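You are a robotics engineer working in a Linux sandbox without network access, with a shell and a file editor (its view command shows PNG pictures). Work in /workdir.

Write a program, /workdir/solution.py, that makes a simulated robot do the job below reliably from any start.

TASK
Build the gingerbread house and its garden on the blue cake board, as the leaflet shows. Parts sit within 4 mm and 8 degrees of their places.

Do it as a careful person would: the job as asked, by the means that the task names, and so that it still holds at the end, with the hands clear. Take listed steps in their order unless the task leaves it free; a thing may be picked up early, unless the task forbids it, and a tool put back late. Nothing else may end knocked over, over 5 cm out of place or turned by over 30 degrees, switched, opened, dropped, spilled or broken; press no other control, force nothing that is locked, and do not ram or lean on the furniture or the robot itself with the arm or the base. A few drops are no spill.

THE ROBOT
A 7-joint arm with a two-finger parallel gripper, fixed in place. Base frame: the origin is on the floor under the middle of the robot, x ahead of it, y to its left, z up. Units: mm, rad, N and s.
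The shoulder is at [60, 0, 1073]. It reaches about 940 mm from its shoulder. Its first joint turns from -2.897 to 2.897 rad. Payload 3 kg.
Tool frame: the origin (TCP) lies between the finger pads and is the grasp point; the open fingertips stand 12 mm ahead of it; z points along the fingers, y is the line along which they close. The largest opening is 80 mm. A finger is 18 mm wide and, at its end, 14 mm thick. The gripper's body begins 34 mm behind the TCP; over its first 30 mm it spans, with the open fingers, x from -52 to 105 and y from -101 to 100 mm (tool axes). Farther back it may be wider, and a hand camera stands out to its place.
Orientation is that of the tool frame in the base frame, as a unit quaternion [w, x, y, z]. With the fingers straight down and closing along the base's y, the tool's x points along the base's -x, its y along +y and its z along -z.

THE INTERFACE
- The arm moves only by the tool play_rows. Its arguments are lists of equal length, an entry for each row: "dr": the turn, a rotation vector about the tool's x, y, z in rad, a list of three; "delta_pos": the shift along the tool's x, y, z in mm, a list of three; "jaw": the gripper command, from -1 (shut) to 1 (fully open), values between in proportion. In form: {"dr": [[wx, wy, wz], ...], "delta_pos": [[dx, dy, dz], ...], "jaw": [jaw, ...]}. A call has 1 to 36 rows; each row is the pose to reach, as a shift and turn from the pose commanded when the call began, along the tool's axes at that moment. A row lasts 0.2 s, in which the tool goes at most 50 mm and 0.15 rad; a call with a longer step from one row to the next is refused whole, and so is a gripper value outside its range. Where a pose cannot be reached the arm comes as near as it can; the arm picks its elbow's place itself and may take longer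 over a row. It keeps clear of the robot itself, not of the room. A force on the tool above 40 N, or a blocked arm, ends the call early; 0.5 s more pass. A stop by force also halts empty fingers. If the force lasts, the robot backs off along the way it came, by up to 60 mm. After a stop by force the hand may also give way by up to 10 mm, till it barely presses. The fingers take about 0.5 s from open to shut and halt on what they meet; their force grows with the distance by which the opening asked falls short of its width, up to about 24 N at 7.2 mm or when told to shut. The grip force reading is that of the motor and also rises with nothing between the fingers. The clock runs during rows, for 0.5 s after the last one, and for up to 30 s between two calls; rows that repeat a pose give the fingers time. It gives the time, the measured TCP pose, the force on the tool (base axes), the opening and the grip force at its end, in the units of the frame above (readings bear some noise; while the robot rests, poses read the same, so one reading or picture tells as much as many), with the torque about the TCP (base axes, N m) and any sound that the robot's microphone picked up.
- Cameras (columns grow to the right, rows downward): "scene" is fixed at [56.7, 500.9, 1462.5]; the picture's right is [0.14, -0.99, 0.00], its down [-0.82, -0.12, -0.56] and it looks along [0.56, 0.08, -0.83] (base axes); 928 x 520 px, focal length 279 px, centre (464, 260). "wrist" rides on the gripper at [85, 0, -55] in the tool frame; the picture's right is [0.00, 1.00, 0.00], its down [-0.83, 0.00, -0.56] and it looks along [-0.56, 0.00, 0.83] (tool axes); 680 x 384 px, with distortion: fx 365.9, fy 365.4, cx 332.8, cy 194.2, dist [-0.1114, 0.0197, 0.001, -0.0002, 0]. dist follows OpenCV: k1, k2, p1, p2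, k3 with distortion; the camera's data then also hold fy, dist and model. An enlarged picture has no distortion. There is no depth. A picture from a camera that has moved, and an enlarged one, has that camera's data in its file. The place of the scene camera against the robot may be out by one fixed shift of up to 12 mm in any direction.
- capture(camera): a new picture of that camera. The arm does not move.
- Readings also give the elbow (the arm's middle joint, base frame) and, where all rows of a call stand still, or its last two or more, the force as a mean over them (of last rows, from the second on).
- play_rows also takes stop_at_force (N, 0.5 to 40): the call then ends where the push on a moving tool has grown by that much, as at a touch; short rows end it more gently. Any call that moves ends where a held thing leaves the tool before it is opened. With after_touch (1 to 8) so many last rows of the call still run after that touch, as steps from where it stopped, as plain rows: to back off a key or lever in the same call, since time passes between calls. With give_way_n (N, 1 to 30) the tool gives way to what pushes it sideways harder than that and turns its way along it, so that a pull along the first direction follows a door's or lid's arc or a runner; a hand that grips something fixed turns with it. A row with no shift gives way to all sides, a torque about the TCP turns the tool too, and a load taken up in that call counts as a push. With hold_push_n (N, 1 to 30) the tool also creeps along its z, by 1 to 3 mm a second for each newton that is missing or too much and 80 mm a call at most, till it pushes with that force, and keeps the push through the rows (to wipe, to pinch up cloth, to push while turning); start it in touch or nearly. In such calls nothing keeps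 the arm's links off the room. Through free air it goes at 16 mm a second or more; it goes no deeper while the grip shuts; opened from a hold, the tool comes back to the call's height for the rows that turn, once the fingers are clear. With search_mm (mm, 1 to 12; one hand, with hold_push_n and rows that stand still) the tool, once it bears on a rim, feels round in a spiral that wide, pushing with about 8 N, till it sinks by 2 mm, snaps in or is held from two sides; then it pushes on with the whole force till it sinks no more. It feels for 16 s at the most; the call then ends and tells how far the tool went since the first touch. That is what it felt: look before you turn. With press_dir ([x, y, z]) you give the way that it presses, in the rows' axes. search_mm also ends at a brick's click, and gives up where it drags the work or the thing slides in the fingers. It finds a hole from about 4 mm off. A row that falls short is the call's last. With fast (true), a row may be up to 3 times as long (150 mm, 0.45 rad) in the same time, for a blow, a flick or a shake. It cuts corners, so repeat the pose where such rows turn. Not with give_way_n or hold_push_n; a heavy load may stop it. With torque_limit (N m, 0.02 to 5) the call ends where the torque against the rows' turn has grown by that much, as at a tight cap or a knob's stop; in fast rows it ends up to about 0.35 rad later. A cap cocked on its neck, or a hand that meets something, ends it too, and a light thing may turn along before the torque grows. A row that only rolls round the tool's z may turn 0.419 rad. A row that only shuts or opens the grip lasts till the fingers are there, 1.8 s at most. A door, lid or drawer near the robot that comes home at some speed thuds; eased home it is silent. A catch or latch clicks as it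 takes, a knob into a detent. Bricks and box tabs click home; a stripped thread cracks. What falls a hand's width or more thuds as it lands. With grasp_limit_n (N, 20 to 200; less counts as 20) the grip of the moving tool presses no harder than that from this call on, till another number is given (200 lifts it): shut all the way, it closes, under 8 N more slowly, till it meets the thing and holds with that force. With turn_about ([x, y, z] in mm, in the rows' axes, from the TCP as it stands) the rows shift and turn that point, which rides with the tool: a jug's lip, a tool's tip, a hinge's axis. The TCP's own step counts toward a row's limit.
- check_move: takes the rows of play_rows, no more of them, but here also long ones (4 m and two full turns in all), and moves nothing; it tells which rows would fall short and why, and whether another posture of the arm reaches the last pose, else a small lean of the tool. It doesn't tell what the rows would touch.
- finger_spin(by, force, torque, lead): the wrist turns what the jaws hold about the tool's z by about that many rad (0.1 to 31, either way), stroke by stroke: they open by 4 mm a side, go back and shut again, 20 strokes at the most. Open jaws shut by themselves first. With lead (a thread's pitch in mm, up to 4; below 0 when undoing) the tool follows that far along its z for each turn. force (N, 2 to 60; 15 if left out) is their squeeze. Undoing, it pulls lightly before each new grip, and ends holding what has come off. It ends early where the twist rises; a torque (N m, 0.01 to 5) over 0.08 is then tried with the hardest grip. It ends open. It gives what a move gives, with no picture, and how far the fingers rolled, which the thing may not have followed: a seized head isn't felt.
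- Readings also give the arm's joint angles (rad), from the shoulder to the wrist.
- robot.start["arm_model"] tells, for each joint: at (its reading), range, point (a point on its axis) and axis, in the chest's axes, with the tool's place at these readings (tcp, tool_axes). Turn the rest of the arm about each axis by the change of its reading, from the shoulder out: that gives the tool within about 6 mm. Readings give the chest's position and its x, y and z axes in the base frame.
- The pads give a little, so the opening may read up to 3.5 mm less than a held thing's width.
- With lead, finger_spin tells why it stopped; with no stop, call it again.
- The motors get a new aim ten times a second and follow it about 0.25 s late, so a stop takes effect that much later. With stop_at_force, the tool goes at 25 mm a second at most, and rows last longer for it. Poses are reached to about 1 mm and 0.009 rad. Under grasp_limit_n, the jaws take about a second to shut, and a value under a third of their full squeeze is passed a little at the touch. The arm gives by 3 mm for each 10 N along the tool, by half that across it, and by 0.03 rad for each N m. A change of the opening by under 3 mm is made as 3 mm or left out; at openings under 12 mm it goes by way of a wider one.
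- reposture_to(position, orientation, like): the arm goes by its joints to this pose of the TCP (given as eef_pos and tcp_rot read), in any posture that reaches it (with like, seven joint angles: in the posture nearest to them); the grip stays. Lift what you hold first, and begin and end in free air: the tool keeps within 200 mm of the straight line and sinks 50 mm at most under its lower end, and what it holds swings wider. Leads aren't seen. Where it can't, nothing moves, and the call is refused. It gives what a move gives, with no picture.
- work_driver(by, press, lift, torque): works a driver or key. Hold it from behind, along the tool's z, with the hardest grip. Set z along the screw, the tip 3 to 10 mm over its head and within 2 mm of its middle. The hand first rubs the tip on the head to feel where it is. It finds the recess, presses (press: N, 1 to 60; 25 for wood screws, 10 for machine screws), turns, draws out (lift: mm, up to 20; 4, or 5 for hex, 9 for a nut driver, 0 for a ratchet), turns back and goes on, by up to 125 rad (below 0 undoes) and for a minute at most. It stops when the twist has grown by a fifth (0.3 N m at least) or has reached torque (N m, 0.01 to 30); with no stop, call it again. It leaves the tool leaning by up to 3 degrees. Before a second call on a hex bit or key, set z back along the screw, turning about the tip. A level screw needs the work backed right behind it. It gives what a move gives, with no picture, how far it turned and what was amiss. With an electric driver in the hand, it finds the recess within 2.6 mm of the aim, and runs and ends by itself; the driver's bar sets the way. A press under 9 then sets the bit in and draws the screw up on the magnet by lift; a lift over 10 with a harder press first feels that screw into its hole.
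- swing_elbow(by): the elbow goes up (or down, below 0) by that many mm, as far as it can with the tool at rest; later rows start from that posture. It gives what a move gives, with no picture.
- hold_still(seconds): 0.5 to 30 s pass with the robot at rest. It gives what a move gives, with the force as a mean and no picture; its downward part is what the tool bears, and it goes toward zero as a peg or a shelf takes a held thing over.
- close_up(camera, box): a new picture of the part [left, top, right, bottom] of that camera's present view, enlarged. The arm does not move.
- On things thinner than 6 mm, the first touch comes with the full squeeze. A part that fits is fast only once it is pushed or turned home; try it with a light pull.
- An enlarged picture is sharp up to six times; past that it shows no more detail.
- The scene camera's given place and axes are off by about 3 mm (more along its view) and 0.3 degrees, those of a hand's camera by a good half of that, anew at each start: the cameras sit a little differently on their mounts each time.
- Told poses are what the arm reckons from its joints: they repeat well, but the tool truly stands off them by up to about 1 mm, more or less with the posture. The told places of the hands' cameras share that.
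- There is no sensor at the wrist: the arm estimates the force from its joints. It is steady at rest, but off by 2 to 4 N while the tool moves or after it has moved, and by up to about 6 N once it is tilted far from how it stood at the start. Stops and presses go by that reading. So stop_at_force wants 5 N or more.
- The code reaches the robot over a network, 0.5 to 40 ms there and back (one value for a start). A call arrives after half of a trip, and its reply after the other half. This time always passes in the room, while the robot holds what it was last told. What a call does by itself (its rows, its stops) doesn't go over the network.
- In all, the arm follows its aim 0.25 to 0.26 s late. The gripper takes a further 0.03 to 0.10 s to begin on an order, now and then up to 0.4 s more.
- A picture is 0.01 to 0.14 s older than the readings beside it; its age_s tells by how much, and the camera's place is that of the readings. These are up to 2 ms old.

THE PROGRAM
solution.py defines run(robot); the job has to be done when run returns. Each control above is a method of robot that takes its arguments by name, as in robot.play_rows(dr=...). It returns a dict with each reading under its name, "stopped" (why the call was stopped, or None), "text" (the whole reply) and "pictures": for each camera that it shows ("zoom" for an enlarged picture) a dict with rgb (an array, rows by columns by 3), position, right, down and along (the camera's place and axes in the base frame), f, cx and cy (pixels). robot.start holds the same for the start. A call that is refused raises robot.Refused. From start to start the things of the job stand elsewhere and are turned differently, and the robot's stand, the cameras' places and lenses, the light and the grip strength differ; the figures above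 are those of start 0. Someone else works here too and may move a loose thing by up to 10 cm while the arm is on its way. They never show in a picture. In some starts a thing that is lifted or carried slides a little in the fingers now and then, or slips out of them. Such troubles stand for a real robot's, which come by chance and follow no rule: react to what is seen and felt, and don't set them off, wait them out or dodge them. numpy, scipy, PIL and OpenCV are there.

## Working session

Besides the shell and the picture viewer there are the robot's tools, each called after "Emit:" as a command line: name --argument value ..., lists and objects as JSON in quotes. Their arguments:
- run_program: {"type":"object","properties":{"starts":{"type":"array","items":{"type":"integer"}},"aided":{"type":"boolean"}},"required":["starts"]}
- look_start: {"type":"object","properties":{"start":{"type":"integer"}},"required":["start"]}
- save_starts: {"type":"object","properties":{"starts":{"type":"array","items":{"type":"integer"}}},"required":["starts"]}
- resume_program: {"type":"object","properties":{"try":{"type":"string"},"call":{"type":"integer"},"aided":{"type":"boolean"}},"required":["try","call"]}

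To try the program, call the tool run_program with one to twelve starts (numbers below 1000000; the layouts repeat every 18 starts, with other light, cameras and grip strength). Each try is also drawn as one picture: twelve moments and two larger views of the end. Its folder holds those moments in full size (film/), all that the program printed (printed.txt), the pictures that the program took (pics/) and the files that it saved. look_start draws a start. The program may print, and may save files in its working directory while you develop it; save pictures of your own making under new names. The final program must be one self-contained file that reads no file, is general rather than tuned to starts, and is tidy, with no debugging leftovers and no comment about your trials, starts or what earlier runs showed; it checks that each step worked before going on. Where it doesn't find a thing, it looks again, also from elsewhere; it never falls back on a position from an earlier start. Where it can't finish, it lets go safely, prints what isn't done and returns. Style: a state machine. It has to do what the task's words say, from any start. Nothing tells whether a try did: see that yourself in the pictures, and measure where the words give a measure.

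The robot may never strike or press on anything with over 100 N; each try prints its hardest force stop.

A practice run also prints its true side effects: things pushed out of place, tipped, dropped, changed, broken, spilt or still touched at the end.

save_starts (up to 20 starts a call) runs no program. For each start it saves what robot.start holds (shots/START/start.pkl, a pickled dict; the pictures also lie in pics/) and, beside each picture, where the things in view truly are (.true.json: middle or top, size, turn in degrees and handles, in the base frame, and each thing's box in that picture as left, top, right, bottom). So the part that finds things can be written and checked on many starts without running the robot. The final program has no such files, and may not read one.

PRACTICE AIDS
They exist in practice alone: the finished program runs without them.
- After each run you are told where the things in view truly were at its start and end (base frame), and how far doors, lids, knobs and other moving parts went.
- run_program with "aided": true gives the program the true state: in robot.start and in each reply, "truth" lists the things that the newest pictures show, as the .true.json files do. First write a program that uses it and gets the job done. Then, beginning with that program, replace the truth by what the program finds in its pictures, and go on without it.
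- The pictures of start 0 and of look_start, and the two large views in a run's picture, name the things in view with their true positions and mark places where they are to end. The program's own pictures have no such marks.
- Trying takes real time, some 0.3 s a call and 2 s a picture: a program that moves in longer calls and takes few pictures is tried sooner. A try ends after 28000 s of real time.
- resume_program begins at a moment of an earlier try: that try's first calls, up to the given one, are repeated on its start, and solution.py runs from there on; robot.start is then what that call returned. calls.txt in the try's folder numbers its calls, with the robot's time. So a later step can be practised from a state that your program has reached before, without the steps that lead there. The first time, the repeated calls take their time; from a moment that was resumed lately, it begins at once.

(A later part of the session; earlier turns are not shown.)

```bash
cd /workdir; cp -r src src_bak9; python3 dev/mk.py final; wc -l solution.py; tail -5 solution.py; grep -n "truth\|open(" solution.py | head; python3 -c "import solution"; cat dev/mk.py; cat dev/wrap.py
```

```text
2050 lines
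2050 solution.py
        print('Not done: ' + ', '.join(undone) if undone else 'The house and its garden are built.')


def run(robot):
    Job(robot).run()
"""mk.py final | dev [stop=N] [resume=RUN:CALL]"""
import sys,glob,pickle,base64
src='\n'.join(open(f).read() for f in sorted(glob.glob('/workdir/src/*.py')))
opt=dict(a.split('=') for a in sys.argv[2:])
if sys.argv[1]=='dev':
    res=''
    if 'resume' in opt:
        run,call=opt['resume'].split(':'); L=pickle.load(open(glob.glob(f'/workdir/runs/{run}*/log.pkl')[0],'rb'))
        ev=[e for e in L if e[0]=='state' and e[2]==int(call)]; e=ev[int(opt.get('k',0))]
        res=base64.b64encode(pickle.dumps((opt.get('state',e[1]),e[2],e[3]))).decode(); print('resume at',e[1])
    src+=open('/workdir/dev/wrap.py').read()+f'\n_STOP={opt.get("stop",99)}\n_RESUME={res!r}\n'
    if 'extra' in opt: src+=open(opt['extra']).read()
open('/workdir/solution.py','w').write(src); compile(src,'s','exec'); print(len(src.splitlines()),'lines')

# ======================= development wrapper =======================
import pickle as _pk, time as _time, traceback as _tb, base64 as _b64
_LOG, _CUR = [], {'call': 0, 'state': '', 'truth': None, 'job': None, 'time': 0}
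def _r(T): t = twist(T); return '[%.1f %.1f %.1f|%.1f %.1f %.1f]' % (*t[:3], *np.degrees(t[3:]))
def _name(b):
    t = _CUR['job'].table
    return getattr(b, 'name', None) or {id(t.board): 'board', id(t.rack): 'rack', id(t.tray): 'tray', id(t.leaflet): 'leaflet'}.get(id(b), '?')
def _say(*a):
    _LOG.append(('say', ' '.join(str(x) for x in a)))
class _Proxy:
    def __init__(self, robot): self.r, self.start, self.Refused = robot, robot.start, robot.Refused
    def __getattr__(self, name):
        def call(**k):
            _CUR['call'] += 1; t = _time.time()
            try: rep = getattr(self.r, name)(**k)
            except self.r.Refused as e:
                _say('   REFUSED', name, str(e)[:200]); raise
            if rep.get('truth'): _CUR['truth'] = rep['truth']
            _CUR['time'] = rep.get('time_s', _CUR['time'])
            _LOG.append(('call', _CUR['call'], name, k, {a: b for a, b in rep.items() if a != 'pictures'}, _time.time() - t))
            if name == 'check_move':
                if 'would fall short' in rep: _say('   short', str(rep['would fall short'])[:160])
            elif name != 'close_up':
                _say('   #%d %s n%d d%s f%s w%.1f g%.0f %s' % (_CUR['call'], name[:4], len(k.get('jaw', [])), np.round(k.get('delta_pos', [[0]])[-1], 1).tolist(), rep['force'], rep['width'], rep['grasp_force'], (rep['stopped'] or '')[:90] + str(rep.get('heard', '') or '')))
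            return rep
        return call
def _snap(job):
    B = job.table.bodies; idx = {id(b): i for i, b in enumerate(B)}; idx[id(job.arm.hand)] = -1
    return [(b.local.copy(), idx[id(b.carrier)] if b.carrier else None, b.T.copy()) for b in B]
_look, _fit, _locate = Arm.look, fit, Table.locate
def _look2(self, camera='wrist', box=None):
    v = _look(self, camera, box); v.id = _CUR['call']
    _LOG.append(('view', v.id, v.T.copy(), v.focal, v.middle, self.T.copy(), self.width, self.gains, _CUR['state'], _snap(_CUR['job']), _CUR['truth']))
    return v
Arm.look = _look2
def _truth_err(b):
    c = b.centre; best = min(_CUR['truth'] or [], key=lambda t: np.linalg.norm(c - t['centre']), default=None)
    if best is None or np.linalg.norm(c - best['centre']) > 12: return ''
    return ' err%s %.0f t%s' % (np.round(c - best['centre'], 1).tolist(), np.degrees(wrapped(2 * (heading(b.T[:3, 0]) - rad(best['yaw']))) / 2), best['tilt'])
def fit(body, views, others, spread, reach, riders=(), frame=None):
    before = body.T; s = _fit(body, views, others, spread, reach, riders, frame)
    if not _CUR.get('quiet'):
        F = before if frame is None else frame
        _say('  fit %s %s %.2f %s%s' % (_name(body), [v.id for v in views], s, _r(inverse(F) @ body.T @ inverse(before) @ F), _truth_err(body)))
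        _LOG.append(('fit', _name(body), _CUR['job'].table.bodies.index(body), [v.id for v in views], s, before, np.array(spread), reach, frame, _snap(_CUR['job'])))
    _CUR['best'] = max(_CUR.get('best', 0), s); _CUR.setdefault('all', []).append(s)
    return s
def _locate2(self, body, *a, **k):
    _CUR['quiet'], _CUR['best'] = True, 0; ok = _locate(self, body, *a, **k); _CUR['quiet'] = False
    _say('  locate', _name(body), [v.id for v in a[0]], ok, '%.2f' % _CUR['best'], _r(body.T), _truth_err(body)); return ok
Table.locate = _locate2
_refit_held = Table.refit_held
def _rh(self, part, squash, views, pads):
    before = part.T; _CUR['quiet'], _CUR['best'], _CUR['all'] = True, 0, []; r = _refit_held(self, part, squash, views, pads); _CUR['quiet'] = False
    _say('  held', part.name, [v.id for v in views], 'as %.2f best %.2f' % (_CUR['all'][0], _CUR['best']), 'MOVED ' + _r(inverse(pads) @ part.T @ inverse(before) @ pads) if gap(before, part.T)[0] > 0.01 else '', _truth_err(part)); return r
Table.refit_held = _rh
_identify = Table.identify
def _id2(self, part, views, guesses):
    _CUR['quiet'], _CUR['best'], _CUR['all'] = True, 0, []; ok = _identify(self, part, views, guesses); _CUR['quiet'] = False
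    seat = _CUR['job'].plan.seated if _CUR['job'].plan else NOWHERE
    _say('  ident', part.name, [v.id for v in views], ok, np.round(_CUR['all'], 2).tolist(), _r(inverse(seat) @ part.T) if gap(seat, part.T)[0] < 20 else 'at' + _r(part.T), _truth_err(part))
    _LOG.append(('fit', part.name, self.bodies.index(part), [v.id for v in views], _CUR['best'], part.T, None, 0, None, _snap(_CUR['job']))); return ok
Table.identify = _id2
def _state(job):
    P = job.table.parts; S = [s for st in job.steps for s in st]; plan = job.plan
    d = dict(snap=_snap(job), seats=[(P.index(s.part) if s.part else None, s.tries) for s in S], corr=job.arm.correction, cloth=job.table.cloth.astype(np.int16) if len(_LOG) and _CUR['state'] in ('choose', 'seek') else None, gains=job.arm.gains, opening=job.arm.opening, plan=None)
    if plan: d['plan'] = {**vars(plan), 'part': P.index(plan.part), 'seat': S.index(plan.seat) if plan.seat in S else 0, 'grip': vars(plan.grip)}
    return _pk.loads(_pk.dumps(d))
def _restore(job, d):
    B, P, S = job.table.bodies, job.table.parts, [s for st in job.steps for s in st]
    for b, (local, c, _) in zip(B, d['snap']): b.carrier, b.local = (None if c is None else job.arm.hand if c < 0 else B[c]), local
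    for s, (p, n) in zip(S, d['seats']): s.part, s.tries = (None if p is None else P[p]), n
    job.arm.correction, job.arm.gains, job.arm.opening = d['corr'], d['gains'], d['opening']
    job.table.cloth = d['cloth'].astype(float) if d.get('cloth') is not None else job.table.cloth; job.part = P[d['plan']['part']] if d['plan'] else None
    job.gates = list(S[d['plan']['seat']].gates) if d['plan'] else []
    if d['plan']: p = d['plan']; p.pop('drop', 0); job.plan = Plan(**{**p, 'part': P[p['part']], 'seat': S[p['seat']], 'grip': Grip(**p['grip'])})
def run(robot):
    job = _CUR['job'] = Job(_Proxy(robot)); state = job.find_board; t0 = _time.time(); _CUR['truth'] = robot.start.get('truth')
    if _RESUME:
        name, _CUR['call'], d = _pk.loads(_b64.b64decode(_RESUME)); _restore(job, d); state = getattr(job, name)
    try:
        while state:
            n = _CUR['state'] = state.__name__; p = job.plan
            extra = ''
            if n == 'approach': extra = '%s grip %s%s open %.0f/%.0f try %d' % (p.part.name, _r(p.grip.pose @ inverse(pointing(0))), ' LEAN%.0f' % np.degrees(twist(p.grip.tipped)[3]) if p.grip.span > p.grip.width else '', p.pick_opening, p.place_opening, p.seat.tries)
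            if n in ('release', 'check'): extra = p.part.name + ' off ' + _r(inverse(p.seated) @ p.part.T)
            _say('%s @%d t%.0f real%.0f %s' % (n.upper(), _CUR['call'], _CUR['time'], _time.time() - t0, extra))
            _LOG.append(('state', n, _CUR['call'], _state(job)))
            if n == 'choose' and sum(bool(s.part) for st in job.steps for s in st) >= _STOP: break
            state = state()
    except Exception:
        print(_tb.format_exc()[-900:]); _say(_tb.format_exc())
    finally:
        _LOG.append(('state', 'end', _CUR['call'], _state(job)))
        _pk.dump(_LOG, open('log.pkl', 'wb')); open('trace.txt', 'w').write('\n'.join(e[1] for e in _LOG if e[0] == 'say') + '\n')
        print('real %.0f s, sim %.0f s, calls %d' % (_time.time() - t0, _CUR['time'], _CUR['call']))
```

Emit:
run_program --starts '[200,201,202,203,204,205,206,207,208,209,210,211]'

```text
start 200: the program ran to its end; ended at 1454 s after 896 calls; force stops 0; side effects: none; picture: runs/040_start200/film.png
truly, at the start (base frame, mm): cake board middle [502.0, 350.0, 754.0], turned -53.0 degrees; gingerbread gable middle [330.0, 578.0, 802.0], turned -48.0 degrees; gingerbread wall middle [239.0, 598.0, 779.0], turned -48.0 degrees; gingerbread roof middle [718.0, 219.0, 757.0], turned -43.0 degrees; dark tree biscuit middle [145.0, 544.0, 785.0], turned -48.0 degrees; pale tree biscuit middle [184.0, 580.0, 789.0], turned -48.0 degrees; fence wafer middle [106.0, 508.0, 767.0], turned -48.0 degrees; candy stick middle [259.0, 420.0, 778.0], turned -48.0 degrees; gingerbread gable middle [342.0, 643.0, 802.0], turned -48.0 degrees; gingerbread wall middle [315.0, 515.0, 779.0], turned -48.0 degrees; gingerbread roof middle [798.0, 144.0, 757.0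], turned -43.0 degrees; dark tree biscuit middle [206.0, 478.0, 785.0], turned -48.0 degrees; pale tree biscuit middle [245.0, 513.0, 789.0], turned -48.0 degrees; fence wafer middle [167.0, 442.0, 767.0], turned -48.0 degrees; candy stick middle [298.0, 456.0, 778.0], turned -48.0 degrees; chocolate door middle [219.0, 384.0, 773.0], turned -48.0 degrees
truly, at the end (base frame, mm): cake board middle [502.0, 350.0, 754.0], turned -53.0 degrees; gingerbread gable middle [501.0, 349.0, 806.0], turned -53.0 degrees; gingerbread wall middle [503.0, 416.0, 783.0], turned -142.0 degrees; gingerbread roof middle [560.0, 341.0, 843.0], turned -53.0 degrees; dark tree biscuit middle [546.0, 249.0, 789.0], turned -143.0 degrees; pale tree biscuit middle [545.0, 250.0, 793.0], turned 127.0 degrees; fence wafer middle [381.0, 357.0, 771.0], turned 127.0 degrees; candy stick middle [414.0, 314.0, 782.0], turned 38.0 degrees; gingerbread gable middle [567.0, 399.0, 806.0], turned -53.0 degrees; gingerbread wall middle [565.0, 333.0, 783.0], turned -143.0 degrees; gingerbread roof middle [508.0, 407.0, 843.0], turned 127.0 degrees; dark tree biscuit middle [417.0, 420.0, 789.0], turned 37.0 degrees; pale tree biscuit middle [418.0, 419.0, 793.0], turned 127.0 degrees; fence wafer middle [475.0, 233.0, 771.0], turned 127.0 degrees; candy stick middle [442.0, 275.0, 782.0], turned -144.0 degrees; chocolate door middle [485.0, 337.0, 777.0], turned 127.0 degrees
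The house and its garden are built.

start 201: the program ran to its end; ended at 796 s after 415 calls; force stops 0; side effects: house chimney broken; picture: runs/040_start201/film.png
truly, at the start (base frame, mm): cake board middle [477.0, 347.0, 754.0], turned -44.0 degrees; gingerbread gable middle [325.0, 592.0, 802.0], turned -44.0 degrees; gingerbread wall middle [233.0, 607.0, 779.0], turned -44.0 degrees; gingerbread roof middle [706.0, 198.0, 757.0], turned -50.0 degrees; dark tree biscuit middle [142.0, 548.0, 785.0], turned -44.0 degrees; pale tree biscuit middle [179.0, 586.0, 789.0], turned -44.0 degrees; fence wafer middle [105.0, 510.0, 767.0], turned -44.0 degrees; candy stick middle [263.0, 431.0, 778.0], turned -44.0 degrees; gingerbread gable middle [333.0, 658.0, 802.0], turned -44.0 degrees; gingerbread wall middle [314.0, 529.0, 779.0], turned -44.0 degrees; gingerbread roof middle [777.0, 114.0, 757.0], turned -50.0 degrees; dark tree biscuit middle [207.0, 485.0, 785.0], turned -44.0 degrees; pale tree biscuit middle [244.0, 523.0, 789.0], turned -44.0 degrees; fence wafer middle [170.0, 447.0, 767.0], turned -44.0 degrees; candy stick middle [300.0, 469.0, 778.0], turned -44.0 degrees; chocolate door middle [226.0, 393.0, 773.0], turned -44.0 degrees
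truly, at the end (base frame, mm): cake board middle [477.0, 347.0, 754.0], turned -44.0 degrees; gingerbread gable middle [476.0, 346.0, 806.0], turned -44.0 degrees; gingerbread wall middle [468.0, 413.0, 783.0], turned -134.0 degrees; gingerbread roof middle [475.0, 404.0, 843.0], turned 136.0 degrees; dark tree biscuit middle [142.0, 548.0, 785.0], turned -44.0 degrees; pale tree biscuit middle [179.0, 586.0, 789.0], turned -44.0 degrees; fence wafer middle [105.0, 510.0, 767.0], turned -44.0 degrees; candy stick middle [263.0, 431.0, 778.0], turned -44.0 degrees; gingerbread gable middle [535.0, 406.0, 806.0], turned -44.0 degrees; gingerbread wall middle [542.0, 340.0, 783.0], turned -134.0 degrees; gingerbread roof middle [535.0, 346.0, 843.0], turned -44.0 degrees; dark tree biscuit middle [207.0, 485.0, 785.0], turned -44.0 degrees; pale tree biscuit middle [244.0, 523.0, 789.0], turned -44.0 degrees; fence wafer middle [170.0, 447.0, 767.0], turned -44.0 degrees; candy stick middle [299.0, 469.0, 778.0], turned -44.0 degrees; chocolate door middle [462.0, 332.0, 777.0], turned 137.0 degrees
Not done: chimney, dark tree, dark tree, pale tree, pale tree, orange gumdrop, purple gumdrop, yellow gumdrop, fence, fence, candy stick, candy stick

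start 202: the program ran to its end; ended at 771 s after 355 calls; force stops 0; side effects: none; picture: runs/040_start202/film.png
truly, at the start (base frame, mm): cake board middle [397.0, 374.0, 754.0], turned -44.0 degrees; gingerbread gable middle [260.0, 662.0, 802.0], turned -49.0 degrees; gingerbread wall middle [170.0, 685.0, 779.0], turned -49.0 degrees; gingerbread roof middle [647.0, 283.0, 757.0], turned -43.0 degrees; dark tree biscuit middle [74.0, 634.0, 785.0], turned -49.0 degrees; pale tree biscuit middle [114.0, 668.0, 789.0], turned -49.0 degrees; fence wafer middle [34.0, 599.0, 767.0], turned -49.0 degrees; candy stick middle [185.0, 507.0, 778.0], turned -49.0 degrees; gingerbread gable middle [274.0, 727.0, 802.0], turned -49.0 degrees; gingerbread wall middle [244.0, 600.0, 779.0], turned -49.0 degrees; gingerbread roof middle [727.0, 208.0, 757.0], turned -43.0 degrees; dark tree biscuit middle [133.0, 566.0, 785.0], turned -49.0 degrees; pale tree biscuit middle [173.0, 600.0, 789.0], turned -49.0 degrees; fence wafer middle [93.0, 531.0, 767.0], turned -49.0 degrees; candy stick middle [225.0, 541.0, 778.0], turned -49.0 degrees; chocolate door middle [144.0, 472.0, 773.0], turned -49.0 degrees
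truly, at the end (base frame, mm): cake board middle [397.0, 374.0, 754.0], turned -44.0 degrees; gingerbread gable middle [396.0, 372.0, 806.0], turned -44.0 degrees; gingerbread wall middle [388.0, 439.0, 783.0], turned -134.0 degrees; gingerbread roof middle [525.0, 338.0, 772.0], turned -48.0 degrees; dark tree biscuit middle [74.0, 634.0, 785.0], turned -49.0 degrees; pale tree biscuit middle [114.0, 668.0, 789.0], turned -49.0 degrees; fence wafer middle [34.0, 599.0, 767.0], turned -49.0 degrees; candy stick middle [184.0, 507.0, 778.0], turned -49.0 degrees; gingerbread gable middle [453.0, 433.0, 806.0], turned -44.0 degrees; gingerbread wall middle [462.0, 367.0, 783.0], turned -134.0 degrees; gingerbread roof middle [395.0, 432.0, 843.0], turned 136.0 degrees; dark tree biscuit middle [133.0, 566.0, 785.0], turned -49.0 degrees; pale tree biscuit middle [173.0, 600.0, 789.0], turned -49.0 degrees; fence wafer middle [93.0, 531.0, 767.0], turned -49.0 degrees; candy stick middle [225.0, 541.0, 778.0], turned -49.0 degrees; chocolate door middle [382.0, 358.0, 777.0], turned 136.0 degrees
Not done: roof, chimney, dark tree, dark tree, pale tree, pale tree, orange gumdrop, purple gumdrop, yellow gumdrop, fence, fence, candy stick, candy stick

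start 203: the program ran to its end; ended at 1323 s after 835 calls; force stops 0; side effects: none; picture: runs/040_start203/film.png
truly, at the start (base frame, mm): cake board middle [506.0, 340.0, 754.0], turned -39.0 degrees; gingerbread gable middle [330.0, 578.0, 802.0], turned -45.0 degrees; gingerbread wall middle [239.0, 594.0, 779.0], turned -45.0 degrees; gingerbread roof middle [710.0, 194.0, 757.0], turned -48.0 degrees; dark tree biscuit middle [147.0, 536.0, 785.0], turned -45.0 degrees; pale tree biscuit middle [185.0, 573.0, 789.0], turned -45.0 degrees; fence wafer middle [110.0, 499.0, 767.0], turned -45.0 degrees; candy stick middle [266.0, 417.0, 778.0], turned -45.0 degrees; gingerbread gable middle [339.0, 643.0, 802.0], turned -45.0 degrees; gingerbread wall middle [318.0, 515.0, 779.0], turned -45.0 degrees; gingerbread roof middle [783.0, 112.0, 757.0], turned -48.0 degrees; dark tree biscuit middle [211.0, 472.0, 785.0], turned -45.0 degrees; pale tree biscuit middle [248.0, 510.0, 789.0], turned -45.0 degrees; fence wafer middle [173.0, 435.0, 767.0], turned -45.0 degrees; candy stick middle [303.0, 455.0, 778.0], turned -45.0 degrees; chocolate door middle [228.0, 380.0, 773.0], turned -45.0 degrees
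truly, at the end (base frame, mm): cake board middle [506.0, 340.0, 754.0], turned -39.0 degrees; gingerbread gable middle [505.0, 339.0, 806.0], turned -39.0 degrees; gingerbread roof middle [564.0, 345.0, 843.0], turned -39.0 degrees; dark tree biscuit middle [573.0, 253.0, 789.0], turned -129.0 degrees; pale tree biscuit middle [408.0, 389.0, 793.0], turned 140.0 degrees; fence wafer middle [508.0, 219.0, 771.0], turned 141.0 degrees; candy stick middle [467.0, 253.0, 782.0], turned -130.0 degrees; gingerbread gable middle [558.0, 403.0, 806.0], turned -39.0 degrees; gingerbread wall middle [572.0, 339.0, 783.0], turned -129.0 degrees; gingerbread roof middle [500.0, 398.0, 843.0], turned 141.0 degrees; dark tree biscuit middle [408.0, 388.0, 789.0], turned 51.0 degrees; pale tree biscuit middle [572.0, 253.0, 793.0], turned 141.0 degrees; fence wafer middle [387.0, 318.0, 771.0], turned 141.0 degrees; candy stick middle [429.0, 284.0, 782.0], turned -39.0 degrees; chocolate door middle [493.0, 323.0, 777.0], turned 141.0 degrees; biscuit chimney middle [532.0, 372.0, 877.0], turned 141.0 degrees
The house and its garden are built.

start 204: the program ran to its end; ended at 1428 s after 903 calls; force stops 0; side effects: none; picture: runs/040_start204/film.png
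truly, at the start (base frame, mm): cake board middle [476.0, 472.0, 754.0], turned -47.0 degrees; gingerbread gable middle [331.0, 740.0, 802.0], turned -42.0 degrees; gingerbread wall middle [239.0, 751.0, 779.0], turned -42.0 degrees; gingerbread roof middle [708.0, 345.0, 757.0], turned -43.0 degrees; dark tree biscuit middle [151.0, 687.0, 785.0], turned -42.0 degrees; pale tree biscuit middle [186.0, 727.0, 789.0], turned -42.0 degrees; fence wafer middle [115.0, 648.0, 767.0], turned -42.0 degrees; candy stick middle [276.0, 576.0, 778.0], turned -42.0 degrees; gingerbread gable middle [336.0, 806.0, 802.0], turned -42.0 degrees; gingerbread wall middle [323.0, 676.0, 779.0], turned -42.0 degrees; gingerbread roof middle [789.0, 270.0, 757.0], turned -43.0 degrees; dark tree biscuit middle [218.0, 628.0, 785.0], turned -42.0 degrees; pale tree biscuit middle [253.0, 667.0, 789.0], turned -42.0 degrees; fence wafer middle [183.0, 588.0, 767.0], turned -42.0 degrees; candy stick middle [311.0, 615.0, 778.0], turned -42.0 degrees; chocolate door middle [241.0, 536.0, 773.0], turned -42.0 degrees
truly, at the end (base frame, mm): cake board middle [476.0, 472.0, 754.0], turned -47.0 degrees; gingerbread gable middle [475.0, 471.0, 806.0], turned -47.0 degrees; gingerbread roof middle [534.0, 468.0, 843.0], turned -47.0 degrees; dark tree biscuit middle [385.0, 534.0, 789.0], turned 42.0 degrees; pale tree biscuit middle [385.0, 533.0, 793.0], turned -49.0 degrees; fence wafer middle [461.0, 352.0, 771.0], turned 132.0 degrees; candy stick middle [424.0, 392.0, 782.0], turned -140.0 degrees; gingerbread gable middle [536.0, 528.0, 806.0], turned -47.0 degrees; gingerbread roof middle [477.0, 531.0, 843.0], turned 133.0 degrees; dark tree biscuit middle [530.0, 377.0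, 789.0], turned -138.0 degrees; pale tree biscuit middle [530.0, 377.0, 793.0], turned -47.0 degrees; fence wafer middle [356.0, 467.0, 771.0], turned 132.0 degrees; candy stick middle [391.0, 428.0, 782.0], turned 110.0 degrees; chocolate door middle [460.0, 457.0, 777.0], turned 133.0 degrees; biscuit chimney middle [506.0, 500.0, 877.0], turned 133.0 degrees; gumdrop middle [406.0, 470.0, 765.0], turned -140.0 degrees
The house and its garden are built.

start 205: the program ran to its end; ended at 1331 s after 812 calls; force stops 0; side effects: none; picture: runs/040_start205/film.png
truly, at the start (base frame, mm): cake board middle [491.0, 336.0, 754.0], turned -45.0 degrees; gingerbread gable middle [324.0, 587.0, 802.0], turned -49.0 degrees; gingerbread wall middle [234.0, 610.0, 779.0], turned -49.0 degrees; gingerbread roof middle [736.0, 202.0, 757.0], turned -50.0 degrees; dark tree biscuit middle [138.0, 559.0, 785.0], turned -49.0 degrees; pale tree biscuit middle [178.0, 594.0, 789.0], turned -49.0 degrees; fence wafer middle [98.0, 524.0, 767.0], turned -49.0 degrees; candy stick middle [248.0, 432.0, 778.0], turned -49.0 degrees; gingerbread gable middle [338.0, 652.0, 802.0], turned -49.0 degrees; gingerbread wall middle [307.0, 526.0, 779.0], turned -49.0 degrees; gingerbread roof middle [807.0, 118.0, 757.0], turned -50.0 degrees; dark tree biscuit middle [197.0, 491.0, 785.0], turned -49.0 degrees; pale tree biscuit middle [237.0, 526.0, 789.0], turned -49.0 degrees; fence wafer middle [157.0, 456.0, 767.0], turned -49.0 degrees; candy stick middle [288.0, 467.0, 778.0], turned -49.0 degrees; chocolate door middle [208.0, 397.0, 773.0], turned -49.0 degrees
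truly, at the end (base frame, mm): cake board middle [491.0, 336.0, 754.0], turned -45.0 degrees; gingerbread gable middle [490.0, 335.0, 806.0], turned -45.0 degrees; gingerbread roof middle [549.0, 334.0, 843.0], turned -45.0 degrees; dark tree biscuit middle [548.0, 243.0, 789.0], turned -135.0 degrees; pale tree biscuit middle [548.0, 243.0, 793.0], turned -46.0 degrees; fence wafer middle [481.0, 216.0, 771.0], turned 135.0 degrees; candy stick middle [443.0, 254.0, 782.0], turned 92.0 degrees; gingerbread gable middle [549.0, 393.0, 806.0], turned -45.0 degrees; gingerbread wall middle [556.0, 328.0, 783.0], turned -135.0 degrees; gingerbread roof middle [489.0, 393.0, 843.0], turned 135.0 degrees; dark tree biscuit middle [397.0, 394.0, 789.0], turned 45.0 degrees; pale tree biscuit middle [397.0, 394.0, 793.0], turned 134.0 degrees; fence wafer middle [371.0, 327.0, 771.0], turned 135.0 degrees; candy stick middle [409.0, 288.0, 782.0], turned 138.0 degrees; chocolate door middle [476.0, 321.0, 777.0], turned 135.0 degrees; biscuit chimney middle [519.0, 364.0, 877.0], turned -45.0 degrees
The house and its garden are built.

start 206: the program ran to its end; ended at 1270 s after 816 calls; force stops 0; side effects: none; picture: runs/040_start206/film.png
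truly, at the start (base frame, mm): cake board middle [464.0, 373.0, 754.0], turned 133.0 degrees; gingerbread gable middle [286.0, 636.0, 802.0], turned -38.0 degrees; gingerbread wall middle [194.0, 641.0, 779.0], turned -38.0 degrees; gingerbread roof middle [690.0, 232.0, 757.0], turned -51.0 degrees; dark tree biscuit middle [109.0, 573.0, 785.0], turned -38.0 degrees; pale tree biscuit middle [142.0, 614.0, 789.0], turned -38.0 degrees; fence wafer middle [77.0, 531.0, 767.0], turned -38.0 degrees; candy stick middle [241.0, 469.0, 778.0], turned -38.0 degrees; gingerbread gable middle [288.0, 702.0, 802.0], turned -38.0 degrees; gingerbread wall middle [282.0, 572.0, 779.0], turned -38.0 degrees; gingerbread roof middle [759.0, 146.0, 757.0], turned -51.0 degrees; dark tree biscuit middle [180.0, 517.0, 785.0], turned -38.0 degrees; pale tree biscuit middle [213.0, 559.0, 789.0], turned -38.0 degrees; fence wafer middle [147.0, 475.0, 767.0], turned -38.0 degrees; candy stick middle [274.0, 510.0, 778.0], turned -38.0 degrees; chocolate door middle [209.0, 427.0, 773.0], turned -38.0 degrees
truly, at the end (base frame, mm): cake board middle [464.0, 373.0, 754.0], turned 133.0 degrees; gingerbread gable middle [466.0, 374.0, 806.0], turned -47.0 degrees; gingerbread roof middle [406.0, 376.0, 843.0], turned 133.0 degrees; dark tree biscuit middle [555.0, 311.0, 789.0], turned -137.0 degrees; pale tree biscuit middle [411.0, 469.0, 793.0], turned -48.0 degrees; fence wafer middle [479.0, 493.0, 771.0], turned 133.0 degrees; candy stick middle [548.0, 418.0, 782.0], turned -43.0 degrees; gingerbread gable middle [404.0, 318.0, 806.0], turned -47.0 degrees; gingerbread wall middle [470.0, 308.0, 783.0], turned -137.0 degrees; gingerbread roof middle [463.0, 315.0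, 843.0], turned -47.0 degrees; dark tree biscuit middle [410.0, 469.0, 789.0], turned 42.0 degrees; pale tree biscuit middle [555.0, 312.0, 793.0], turned -47.0 degrees; fence wafer middle [585.0, 378.0, 771.0], turned 133.0 degrees; candy stick middle [516.0, 453.0, 782.0], turned 89.0 degrees; biscuit chimney middle [434.0, 346.0, 877.0], turned -47.0 degrees; gumdrop middle [533.0, 375.0, 765.0], turned 1.0 degrees
The house and its garden are built.

start 207: the program ran to its end; ended at 1273 s after 814 calls; force stops 0; side effects: none; picture: runs/040_start207/film.png
truly, at the start (base frame, mm): cake board middle [527.0, 301.0, 754.0], turned -45.0 degrees; gingerbread gable middle [366.0, 542.0, 802.0], turned -45.0 degrees; gingerbread wall middle [274.0, 559.0, 779.0], turned -45.0 degrees; gingerbread roof middle [752.0, 175.0, 757.0], turned -44.0 degrees; dark tree biscuit middle [182.0, 501.0, 785.0], turned -45.0 degrees; pale tree biscuit middle [220.0, 538.0, 789.0], turned -45.0 degrees; fence wafer middle [145.0, 463.0, 767.0], turned -45.0 degrees; candy stick middle [301.0, 382.0, 778.0], turned -45.0 degrees; gingerbread gable middle [375.0, 608.0, 802.0], turned -45.0 degrees; gingerbread wall middle [354.0, 479.0, 779.0], turned -45.0 degrees; gingerbread roof middle [772.0, 32.0, 757.0], turned -43.0 degrees; dark tree biscuit middle [246.0, 437.0, 785.0], turned -45.0 degrees; pale tree biscuit middle [284.0, 474.0, 789.0], turned -45.0 degrees; fence wafer middle [209.0, 400.0, 767.0], turned -45.0 degrees; candy stick middle [339.0, 419.0, 778.0], turned -45.0 degrees; chocolate door middle [264.0, 344.0, 773.0], turned -45.0 degrees
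truly, at the end (base frame, mm): cake board middle [527.0, 301.0, 754.0], turned -45.0 degrees; gingerbread gable middle [526.0, 299.0, 806.0], turned -45.0 degrees; gingerbread roof middle [526.0, 359.0, 843.0], turned 135.0 degrees; dark tree biscuit middle [584.0, 207.0, 789.0], turned -135.0 degrees; pale tree biscuit middle [585.0, 206.0, 793.0], turned 135.0 degrees; fence wafer middle [517.0, 180.0, 771.0], turned 135.0 degrees; candy stick middle [445.0, 253.0, 782.0], turned -70.0 degrees; gingerbread gable middle [585.0, 358.0, 806.0], turned -45.0 degrees; gingerbread wall middle [592.0, 292.0, 783.0], turned -135.0 degrees; gingerbread roof middle [585.0, 299.0, 843.0], turned -45.0 degrees; dark tree biscuit middle [433.0, 358.0, 789.0], turned 45.0 degrees; pale tree biscuit middle [432.0, 358.0, 793.0], turned 135.0 degrees; fence wafer middle [407.0, 290.0, 771.0], turned 135.0 degrees; candy stick middle [478.0, 219.0, 782.0], turned -90.0 degrees; chocolate door middle [512.0, 285.0, 777.0], turned 135.0 degrees; biscuit chimney middle [556.0, 330.0, 877.0], turned -45.0 degrees
The house and its garden are built.

start 208: the program ran to its end; ended at 1573 s after 990 calls; force stops 0; side effects: none; picture: runs/040_start208/film.png
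truly, at the start (base frame, mm): cake board middle [568.0, 442.0, 754.0], turned 42.0 degrees; gingerbread gable middle [435.0, 695.0, 802.0], turned -53.0 degrees; gingerbread wall middle [347.0, 723.0, 779.0], turned -53.0 degrees; gingerbread roof middle [819.0, 305.0, 757.0], turned -46.0 degrees; dark tree biscuit middle [248.0, 679.0, 785.0], turned -53.0 degrees; pale tree biscuit middle [290.0, 711.0, 789.0], turned -53.0 degrees; fence wafer middle [205.0, 647.0, 767.0], turned -53.0 degrees; candy stick middle [349.0, 545.0, 778.0], turned -53.0 degrees; gingerbread gable middle [453.0, 758.0, 802.0], turned -53.0 degrees; gingerbread wall middle [414.0, 634.0, 779.0], turned -53.0 degrees; gingerbread roof middle [895.0, 226.0, 757.0], turned -46.0 degrees; dark tree biscuit middle [302.0, 607.0, 785.0], turned -53.0 degrees; pale tree biscuit middle [344.0, 639.0, 789.0], turned -53.0 degrees; fence wafer middle [259.0, 575.0, 767.0], turned -53.0 degrees; candy stick middle [391.0, 577.0, 778.0], turned -53.0 degrees; chocolate door middle [306.0, 513.0, 773.0], turned -53.0 degrees
truly, at the end (base frame, mm): cake board middle [568.0, 442.0, 754.0], turned 42.0 degrees; gingerbread gable middle [513.0, 503.0, 806.0], turned -138.0 degrees; gingerbread roof middle [509.0, 445.0, 844.0], turned -137.0 degrees; dark tree biscuit middle [665.0, 495.0, 789.0], turned -48.0 degrees; pale tree biscuit middle [507.0, 352.0, 793.0], turned 40.0 degrees; fence wafer middle [571.0, 321.0, 771.0], turned -138.0 degrees; candy stick middle [648.0, 389.0, 782.0], turned 57.0 degrees; gingerbread gable middle [569.0, 440.0, 806.0], turned -138.0 degrees; gingerbread wall middle [503.0, 438.0, 783.0], turned -48.0 degrees; gingerbread roof middle [572.0, 500.0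, 843.0], turned 42.0 degrees; dark tree biscuit middle [506.0, 352.0, 789.0], turned 132.0 degrees; pale tree biscuit middle [665.0, 494.0, 793.0], turned 43.0 degrees; fence wafer middle [688.0, 426.0, 771.0], turned -138.0 degrees; candy stick middle [410.0, 514.0, 751.0], turned 26.0 degrees; chocolate door middle [582.0, 426.0, 777.0], turned -138.0 degrees; biscuit chimney middle [540.0, 473.0, 877.0], turned -138.0 degrees
Not done: candy stick

start 209: the program ran to its end; ended at 1296 s after 821 calls; force stops 0; side effects: none; picture: runs/040_start209/film.png
truly, at the start (base frame, mm): cake board middle [540.0, 401.0, 754.0], turned -42.0 degrees; gingerbread gable middle [380.0, 658.0, 802.0], turned -40.0 degrees; gingerbread wall middle [288.0, 667.0, 779.0], turned -40.0 degrees; gingerbread roof middle [801.0, 299.0, 757.0], turned -47.0 degrees; dark tree biscuit middle [201.0, 601.0, 785.0], turned -40.0 degrees; pale tree biscuit middle [236.0, 642.0, 789.0], turned -40.0 degrees; fence wafer middle [167.0, 560.0, 767.0], turned -40.0 degrees; candy stick middle [330.0, 493.0, 778.0], turned -40.0 degrees; gingerbread gable middle [384.0, 725.0, 802.0], turned -40.0 degrees; gingerbread wall middle [374.0, 595.0, 779.0], turned -40.0 degrees; gingerbread roof middle [877.0, 219.0, 757.0], turned -47.0 degrees; dark tree biscuit middle [270.0, 543.0, 785.0], turned -40.0 degrees; pale tree biscuit middle [304.0, 584.0, 789.0], turned -40.0 degrees; fence wafer middle [236.0, 502.0, 767.0], turned -40.0 degrees; candy stick middle [364.0, 533.0, 778.0], turned -40.0 degrees; chocolate door middle [296.0, 452.0, 773.0], turned -40.0 degrees
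truly, at the end (base frame, mm): cake board middle [540.0, 401.0, 754.0], turned -42.0 degrees; gingerbread gable middle [539.0, 399.0, 806.0], turned -42.0 degrees; gingerbread wall middle [528.0, 465.0, 783.0], turned -132.0 degrees; gingerbread roof middle [598.0, 402.0, 843.0], turned -42.0 degrees; dark tree biscuit middle [444.0, 454.0, 789.0], turned 48.0 degrees; pale tree biscuit middle [445.0, 454.0, 793.0], turned 138.0 degrees; fence wafer middle [537.0, 281.0, 771.0], turned 138.0 degrees; candy stick middle [496.0, 317.0, 782.0], turned -133.0 degrees; gingerbread gable middle [595.0, 462.0, 806.0], turned -42.0 degrees; gingerbread wall middle [605.0, 397.0, 783.0], turned -132.0 degrees; gingerbread roof middle [536.0, 460.0, 843.0], turned 138.0 degrees; dark tree biscuit middle [602.0, 311.0, 789.0], turned 48.0 degrees; pale tree biscuit middle [602.0, 311.0, 793.0], turned 138.0 degrees; fence wafer middle [421.0, 384.0, 771.0], turned 138.0 degrees; candy stick middle [461.0, 349.0, 782.0], turned 141.0 degrees; chocolate door middle [525.0, 385.0, 777.0], turned 138.0 degrees
The house and its garden are built.

start 210: the program ran to its end; ended at 1344 s after 854 calls; force stops 0; side effects: none; picture: runs/040_start210/film.png
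truly, at the start (base frame, mm): cake board middle [423.0, 475.0, 754.0], turned -49.0 degrees; gingerbread gable middle [256.0, 719.0, 802.0], turned -47.0 degrees; gingerbread wall middle [165.0, 739.0, 779.0], turned -47.0 degrees; gingerbread roof middle [637.0, 346.0, 757.0], turned -44.0 degrees; dark tree biscuit middle [71.0, 685.0, 785.0], turned -47.0 degrees; pale tree biscuit middle [110.0, 721.0, 789.0], turned -47.0 degrees; fence wafer middle [33.0, 648.0, 767.0], turned -47.0 degrees; candy stick middle [186.0, 561.0, 778.0], turned -47.0 degrees; gingerbread gable middle [268.0, 785.0, 802.0], turned -47.0 degrees; gingerbread wall middle [242.0, 657.0, 779.0], turned -47.0 degrees; gingerbread roof middle [716.0, 270.0, 757.0], turned -44.0 degrees; dark tree biscuit middle [133.0, 619.0, 785.0], turned -47.0 degrees; pale tree biscuit middle [171.0, 655.0, 789.0], turned -47.0 degrees; fence wafer middle [94.0, 582.0, 767.0], turned -47.0 degrees; candy stick middle [225.0, 597.0, 778.0], turned -47.0 degrees; chocolate door middle [147.0, 525.0, 773.0], turned -47.0 degrees
truly, at the end (base frame, mm): cake board middle [423.0, 475.0, 754.0], turned -49.0 degrees; gingerbread gable middle [422.0, 474.0, 806.0], turned -49.0 degrees; gingerbread roof middle [426.0, 533.0, 843.0], turned 131.0 degrees; dark tree biscuit middle [333.0, 538.0, 789.0], turned 42.0 degrees; pale tree biscuit middle [475.0, 378.0, 793.0], turned -48.0 degrees; fence wafer middle [302.0, 472.0, 771.0], turned -48.0 degrees; candy stick middle [370.0, 396.0, 782.0], turned -160.0 degrees; gingerbread gable middle [485.0, 529.0, 806.0], turned -48.0 degrees; gingerbread roof middle [482.0, 470.0, 843.0], turned -49.0 degrees; dark tree biscuit middle [475.0, 378.0,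 789.0], turned -138.0 degrees; pale tree biscuit middle [333.0, 538.0, 793.0], turned 131.0 degrees; fence wafer middle [406.0, 355.0, 771.0], turned 131.0 degrees; candy stick middle [339.0, 432.0, 782.0], turned -6.0 degrees; chocolate door middle [408.0, 460.0, 777.0], turned 132.0 degrees; biscuit chimney middle [454.0, 502.0, 877.0], turned 131.0 degrees; gumdrop middle [355.0, 475.0, 765.0], turned 88.0 degrees
The house and its garden are built.

start 211: the program ran to its end; ended at 1375 s after 871 calls; force stops 0; side effects: none; picture: runs/040_start211/film.png
truly, at the start (base frame, mm): cake board middle [510.0, 302.0, 754.0], turned -48.0 degrees; gingerbread gable middle [366.0, 542.0, 802.0], turned -45.0 degrees; gingerbread wall middle [274.0, 559.0, 779.0], turned -45.0 degrees; gingerbread roof middle [746.0, 174.0, 757.0], turned -47.0 degrees; dark tree biscuit middle [182.0, 501.0, 785.0], turned -45.0 degrees; pale tree biscuit middle [220.0, 538.0, 789.0], turned -45.0 degrees; fence wafer middle [145.0, 463.0, 767.0], turned -45.0 degrees; candy stick middle [301.0, 382.0, 778.0], turned -45.0 degrees; gingerbread gable middle [375.0, 608.0, 802.0], turned -45.0 degrees; gingerbread wall middle [354.0, 479.0, 779.0], turned -45.0 degrees; gingerbread roof middle [821.0, 94.0, 757.0], turned -47.0 degrees; dark tree biscuit middle [246.0, 437.0, 785.0], turned -45.0 degrees; pale tree biscuit middle [284.0, 474.0, 789.0], turned -45.0 degrees; fence wafer middle [209.0, 400.0, 767.0], turned -45.0 degrees; candy stick middle [339.0, 419.0, 778.0], turned -45.0 degrees; chocolate door middle [264.0, 344.0, 773.0], turned -45.0 degrees
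truly, at the end (base frame, mm): cake board middle [510.0, 302.0, 754.0], turned -48.0 degrees; gingerbread gable middle [509.0, 301.0, 806.0], turned -48.0 degrees; gingerbread wall middle [505.0, 368.0, 783.0], turned -138.0 degrees; gingerbread roof middle [568.0, 298.0, 843.0], turned -48.0 degrees; dark tree biscuit middle [564.0, 206.0, 789.0], turned -138.0 degrees; pale tree biscuit middle [564.0, 206.0, 793.0], turned 131.0 degrees; fence wafer middle [494.0, 183.0, 771.0], turned 132.0 degrees; candy stick middle [457.0, 223.0, 782.0], turned -160.0 degrees; gingerbread gable middle [571.0, 357.0, 806.0], turned -48.0 degrees; gingerbread roof middle [512.0, 360.0, 843.0], turned 132.0 degrees; dark tree biscuit middle [420.0, 365.0, 789.0], turned 42.0 degrees; pale tree biscuit middle [419.0, 366.0, 793.0], turned 132.0 degrees; fence wafer middle [390.0, 299.0, 771.0], turned 132.0 degrees; candy stick middle [426.0, 259.0, 782.0], turned 133.0 degrees; chocolate door middle [494.0, 288.0, 777.0], turned 132.0 degrees; biscuit chimney middle [541.0, 330.0, 877.0], turned 132.0 degrees
The house and its garden are built.
```

```bash
cd /workdir; ls runs/040_start201; ls runs/040_start201/pics | wc -l; head -c 1500 runs/040_start201/calls.txt; echo; tail -130 runs/040_start201/calls.txt | cut -c1-170
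```

```text
calls.txt
film
film.png
pics
printed.txt
solution.py
248
1 0.1 s close_up
2 3.6 s play_rows
3 3.7 s check_move
4 7.4 s play_rows
5 7.5 s close_up
6 10.3 s check_move
7 13.2 s play_rows
8 13.3 s close_up
9 17.9 s check_move
10 22.8 s play_rows
11 22.8 s close_up
12 22.9 s check_move
13 28.1 s play_rows
14 29.2 s swing_elbow
15 29.2 s close_up
16 29.3 s check_move
17 34.4 s play_rows
18 34.5 s close_up
19 37.4 s check_move
20 41.5 s play_rows
21 41.5 s close_up
22 41.6 s check_move
23 46.8 s play_rows
24 46.8 s close_up
25 76.8 s check_move
26 82.6 s play_rows
27 83.4 s swing_elbow
28 83.4 s close_up
29 83.5 s check_move
30 89.9 s play_rows
31 89.9 s close_up
32 94.5 s check_move
33 96.0 s play_rows
34 96.1 s check_move
35 100.0 s play_rows
36 100.1 s close_up
37 101.7 s play_rows
38 101.8 s close_up
39 102.7 s play_rows
40 103.7 s play_rows
41 104.6 s play_rows
42 105.5 s play_rows
43 108.9 s play_rows
44 110.2 s play_rows
45 112.0 s play_rows
46 113.8 s play_rows
47 115.3 s play_rows
48 115.4 s check_move
49 118.9 s play_rows
50 119.0 s close_up
51 121.3 s play_rows
52 121.3 s close_up
53 123.0 s play_rows
54 125.9 s play_rows
55 126.0 s close_up
56 128.4 s play_rows
57 131.3 s play_rows
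58 131.4 s check_move
59 136.5 s play_rows
60 136.6 s close_up
61 136.6 s close_up
62 136.7 s check_move
63 140.9 s play_rows
64 144.8 s play_rows
65 144.8 s close_up
66 144.9 s close_up
67 149.0 s check_move
68 150.1 s play_rows
69 150.1 s check_move
70 154.3 s play_rows
71 154.3 s close_up
72 155.6 s play_rows
73 155.6 s close_up
74 156.6 s play_
286 508.9 s play_rows
287 508.9 s close_up
288 513.0 s play_rows
289 515.9 s play_rows
290 516.0 s check_move
291 520.0 s play_rows
292 523.9 s play_rows
293 523.9 s close_up
294 524.0 s close_up
295 524.1 s check_move
296 529.1 s play_rows
297 533.8 s play_rows
298 533.8 s close_up
299 533.9 s close_up
300 538.4 s check_move
301 539.5 s play_rows
302 539.6 s check_move
303 543.5 s play_rows
304 547.3 s play_rows
305 547.3 s close_up
306 547.4 s close_up
307 547.6 s check_move
308 552.1 s play_rows
309 552.2 s close_up
310 552.2 s check_move
311 556.4 s play_rows
312 556.4 s close_up
313 556.5 s check_move
314 560.2 s play_rows
315 563.7 s play_rows
316 563.8 s close_up
317 578.3 s check_move
318 580.8 s play_rows
319 580.9 s close_up
320 580.9 s close_up
321 581.0 s check_move
322 586.7 s play_rows
323 586.7 s close_up
324 586.8 s close_up
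325 602.0 s check_move
326 603.3 s play_rows
327 603.4 s check_move
328 606.1 s play_rows
329 606.1 s close_up
330 606.2 s close_up
331 607.6 s play_rows
332 607.6 s close_up
333 607.7 s close_up
334 609.4 s play_rows
335 610.3 s play_rows
336 611.2 s play_rows
337 612.2 s play_rows
338 615.1 s play_rows
339 616.4 s play_rows
340 617.8 s play_rows
341 618.7 s play_rows
342 620.0 s play_rows
343 622.5 s play_rows
344 622.6 s check_move
345 627.5 s play_rows
346 627.6 s close_up
347 627.6 s check_move
348 631.8 s play_rows
349 631.8 s close_up
350 631.9 s check_move
351 635.7 s play_rows
352 639.2 s play_rows
353 639.2 s close_up
354 656.5 s check_move
355 660.5 s play_rows
356 664.2 s play_rows
357 664.3 s close_up
358 664.3 s check_move
359 667.9 s play_rows
360 667.9 s close_up
361 668.0 s check_move
362 671.5 s play_rows
363 671.5 s close_up
364 680.6 s check_move
365 683.4 s play_rows
366 684.4 s swing_elbow
367 684.4 s close_up
368 684.5 s check_move
369 687.8 s play_rows
370 687.9 s close_up
371 687.9 s check_move
372 691.1 s play_rows
373 691.1 s close_up
374 691.2 s check_move
375 694.5 s play_rows
376 695.6 s swing_elbow
377 695.6 s close_up
378 707.9 s check_move
379 711.6 s play_rows
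380 711.6 s close_up
381 711.7 s check_move
382 716.7 s play_rows
383 716.7 s close_up
384 722.9 s check_move
385 728.1 s play_rows
386 728.1 s close_up
387 728.2 s check_move
388 731.7 s play_rows
389 731.7 s close_up
390 731.8 s check_move
391 735.3 s play_rows
392 735.4 s close_up
393 746.5 s check_move
394 749.3 s play_rows
395 750.3 s swing_elbow
396 750.4 s close_up
397 750.5 s check_move
398 753.6 s play_rows
399 753.6 s close_up
400 753.7 s check_move
401 757.0 s play_rows
402 757.9 s swing_elbow
403 757.9 s close_up
404 758.0 s check_move
405 761.3 s play_rows
406 762.3 s swing_elbow
407 762.3 s close_up
408 776.7 s check_move
409 780.4 s play_rows
410 780.5 s close_up
411 780.5 s check_move
412 785.5 s play_rows
413 785.5 s close_up
414 792.3 s check_move
415 796.2 s play_rows
```

View /workdir/runs/040_start201/film.png

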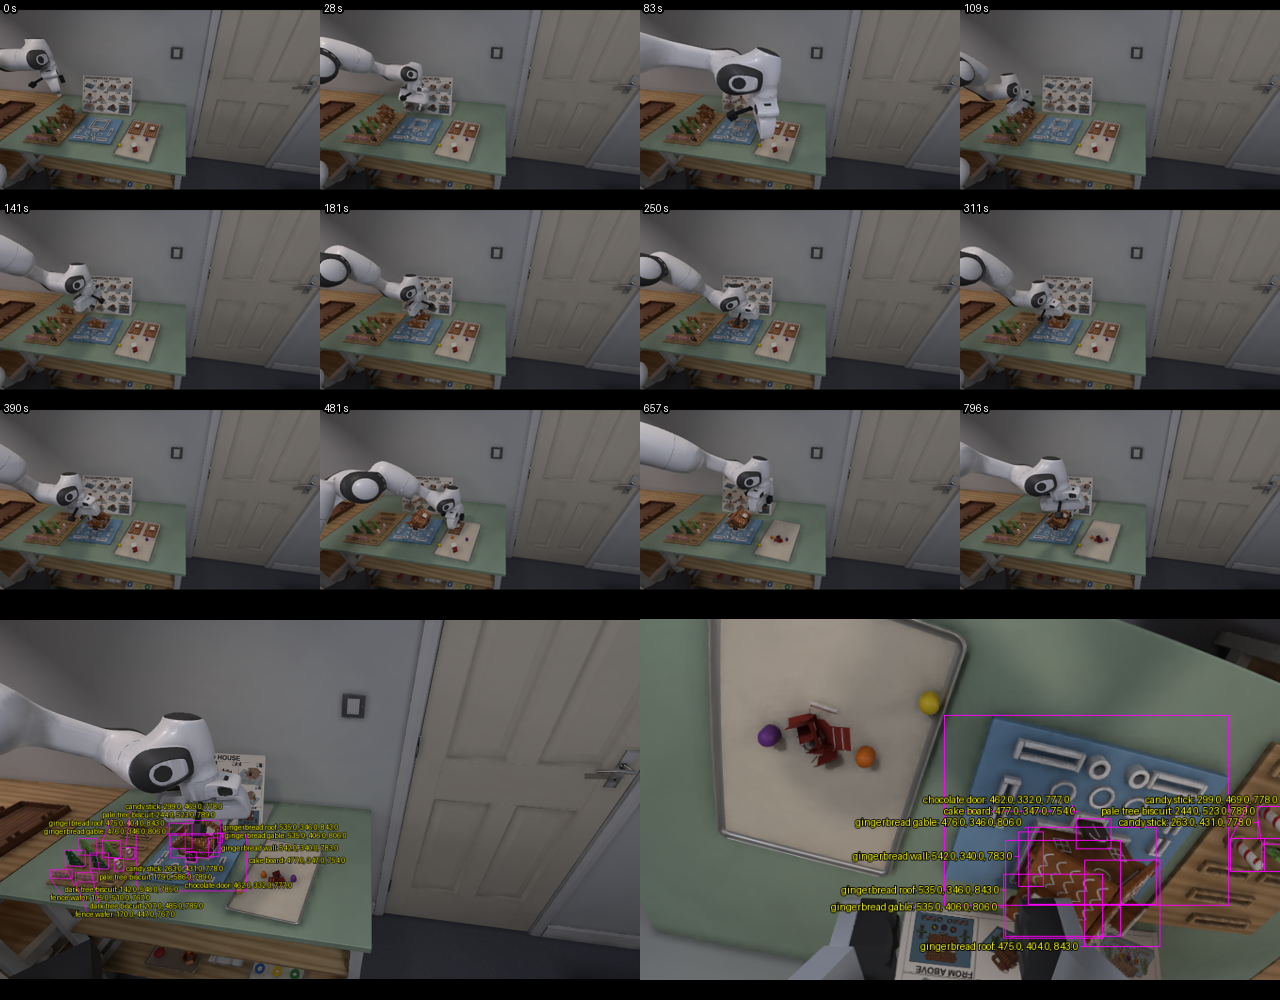

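```bash
cd /workdir; ls runs/040_start201/pics | grep png | tr '\n' ' ' | tail -c 1200; echo; cat mont.py; cat runs/040_start201/pics/$(ls runs/040_start201/pics | grep json | tail -1)
```

```text
png 131_zoom.png 142_zoom.png 144_zoom.png 149_zoom.png 152_zoom.png 158_zoom.png 165_zoom.png 166_zoom.png 171_zoom.png 172_zoom.png 177_zoom.png 178_zoom.png 181_zoom.png 191_zoom.png 193_zoom.png 196_zoom.png 199_zoom.png 205_zoom.png 210_zoom.png 211_zoom.png 216_zoom.png 217_zoom.png 222_zoom.png 223_zoom.png 225_zoom.png 226_zoom.png 239_zoom.png 240_zoom.png 242_zoom.png 243_zoom.png 246_zoom.png 247_zoom.png 254_zoom.png 255_zoom.png 258_zoom.png 259_zoom.png 267_zoom.png 268_zoom.png 270_zoom.png 271_zoom.png 280_zoom.png 282_zoom.png 287_zoom.png 293_zoom.png 294_zoom.png 298_zoom.png 299_zoom.png 306_zoom.png 307_zoom.png 309_zoom.png 310_zoom.png 321_zoom.png 323_zoom.png 326_zoom.png 332_zoom.png 333_zoom.png 337_zoom.png 338_zoom.png 345_zoom.png 346_zoom.png 349_zoom.png 352_zoom.png 356_zoom.png 360_zoom.png 361_zoom.png 364_zoom.png 365_zoom.png 370_zoom.png 371_zoom.png 373_zoom.png 374_zoom.png 388_zoom.png 391_zoom.png 395_zoom.png 400_zoom.png 403_zoom.png 406_zoom.png 410_zoom.png 413_zoom.png 416_zoom.png 421_zoom.png 424_zoom.png 427_zoom.png 431_zoom.png 434_zoom.png 437_zoom.png 441_zoom.png 444_zoom.png 448_zoom.png 452_zoom.png 456_zoom.png 459_zoom.png 
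import sys,cv2,numpy as np
def mont(files,out,cols=2,scale=1.0,label=True):
    ims=[]
    for f in files:
        im=cv2.imread(f) if isinstance(f,str) else f
        if scale!=1: im=cv2.resize(im,None,fx=scale,fy=scale,interpolation=cv2.INTER_AREA if scale<1 else cv2.INTER_CUBIC)
        if label and isinstance(f,str): cv2.putText(im,f.split('/')[-1][:-4],(5,18),0,0.55,(0,255,255),1)
        ims.append(im)
    h=max(i.shape[0] for i in ims);w=max(i.shape[1] for i in ims)
    rows=(len(ims)+cols-1)//cols
    M=np.zeros((rows*h,cols*w,3),np.uint8)
    for k,im in enumerate(ims):
        M[k//cols*h:k//cols*h+im.shape[0],k%cols*w:k%cols*w+im.shape[1]]=im
    cv2.imwrite(out,M)
if __name__=='__main__':
    mont(sys.argv[4:],sys.argv[1],int(sys.argv[2]),float(sys.argv[3]))
{"position": [555.0, 123.5, 1163.4], "right": [-0.2428, 0.97, 0.0007], "down": [0.9122, 0.228, 0.3403], "along": [0.33, 0.0833, -0.9402], "f": 320.4, "cx": 331.2, "cy": 195.6, "age_s": 0.034}
```

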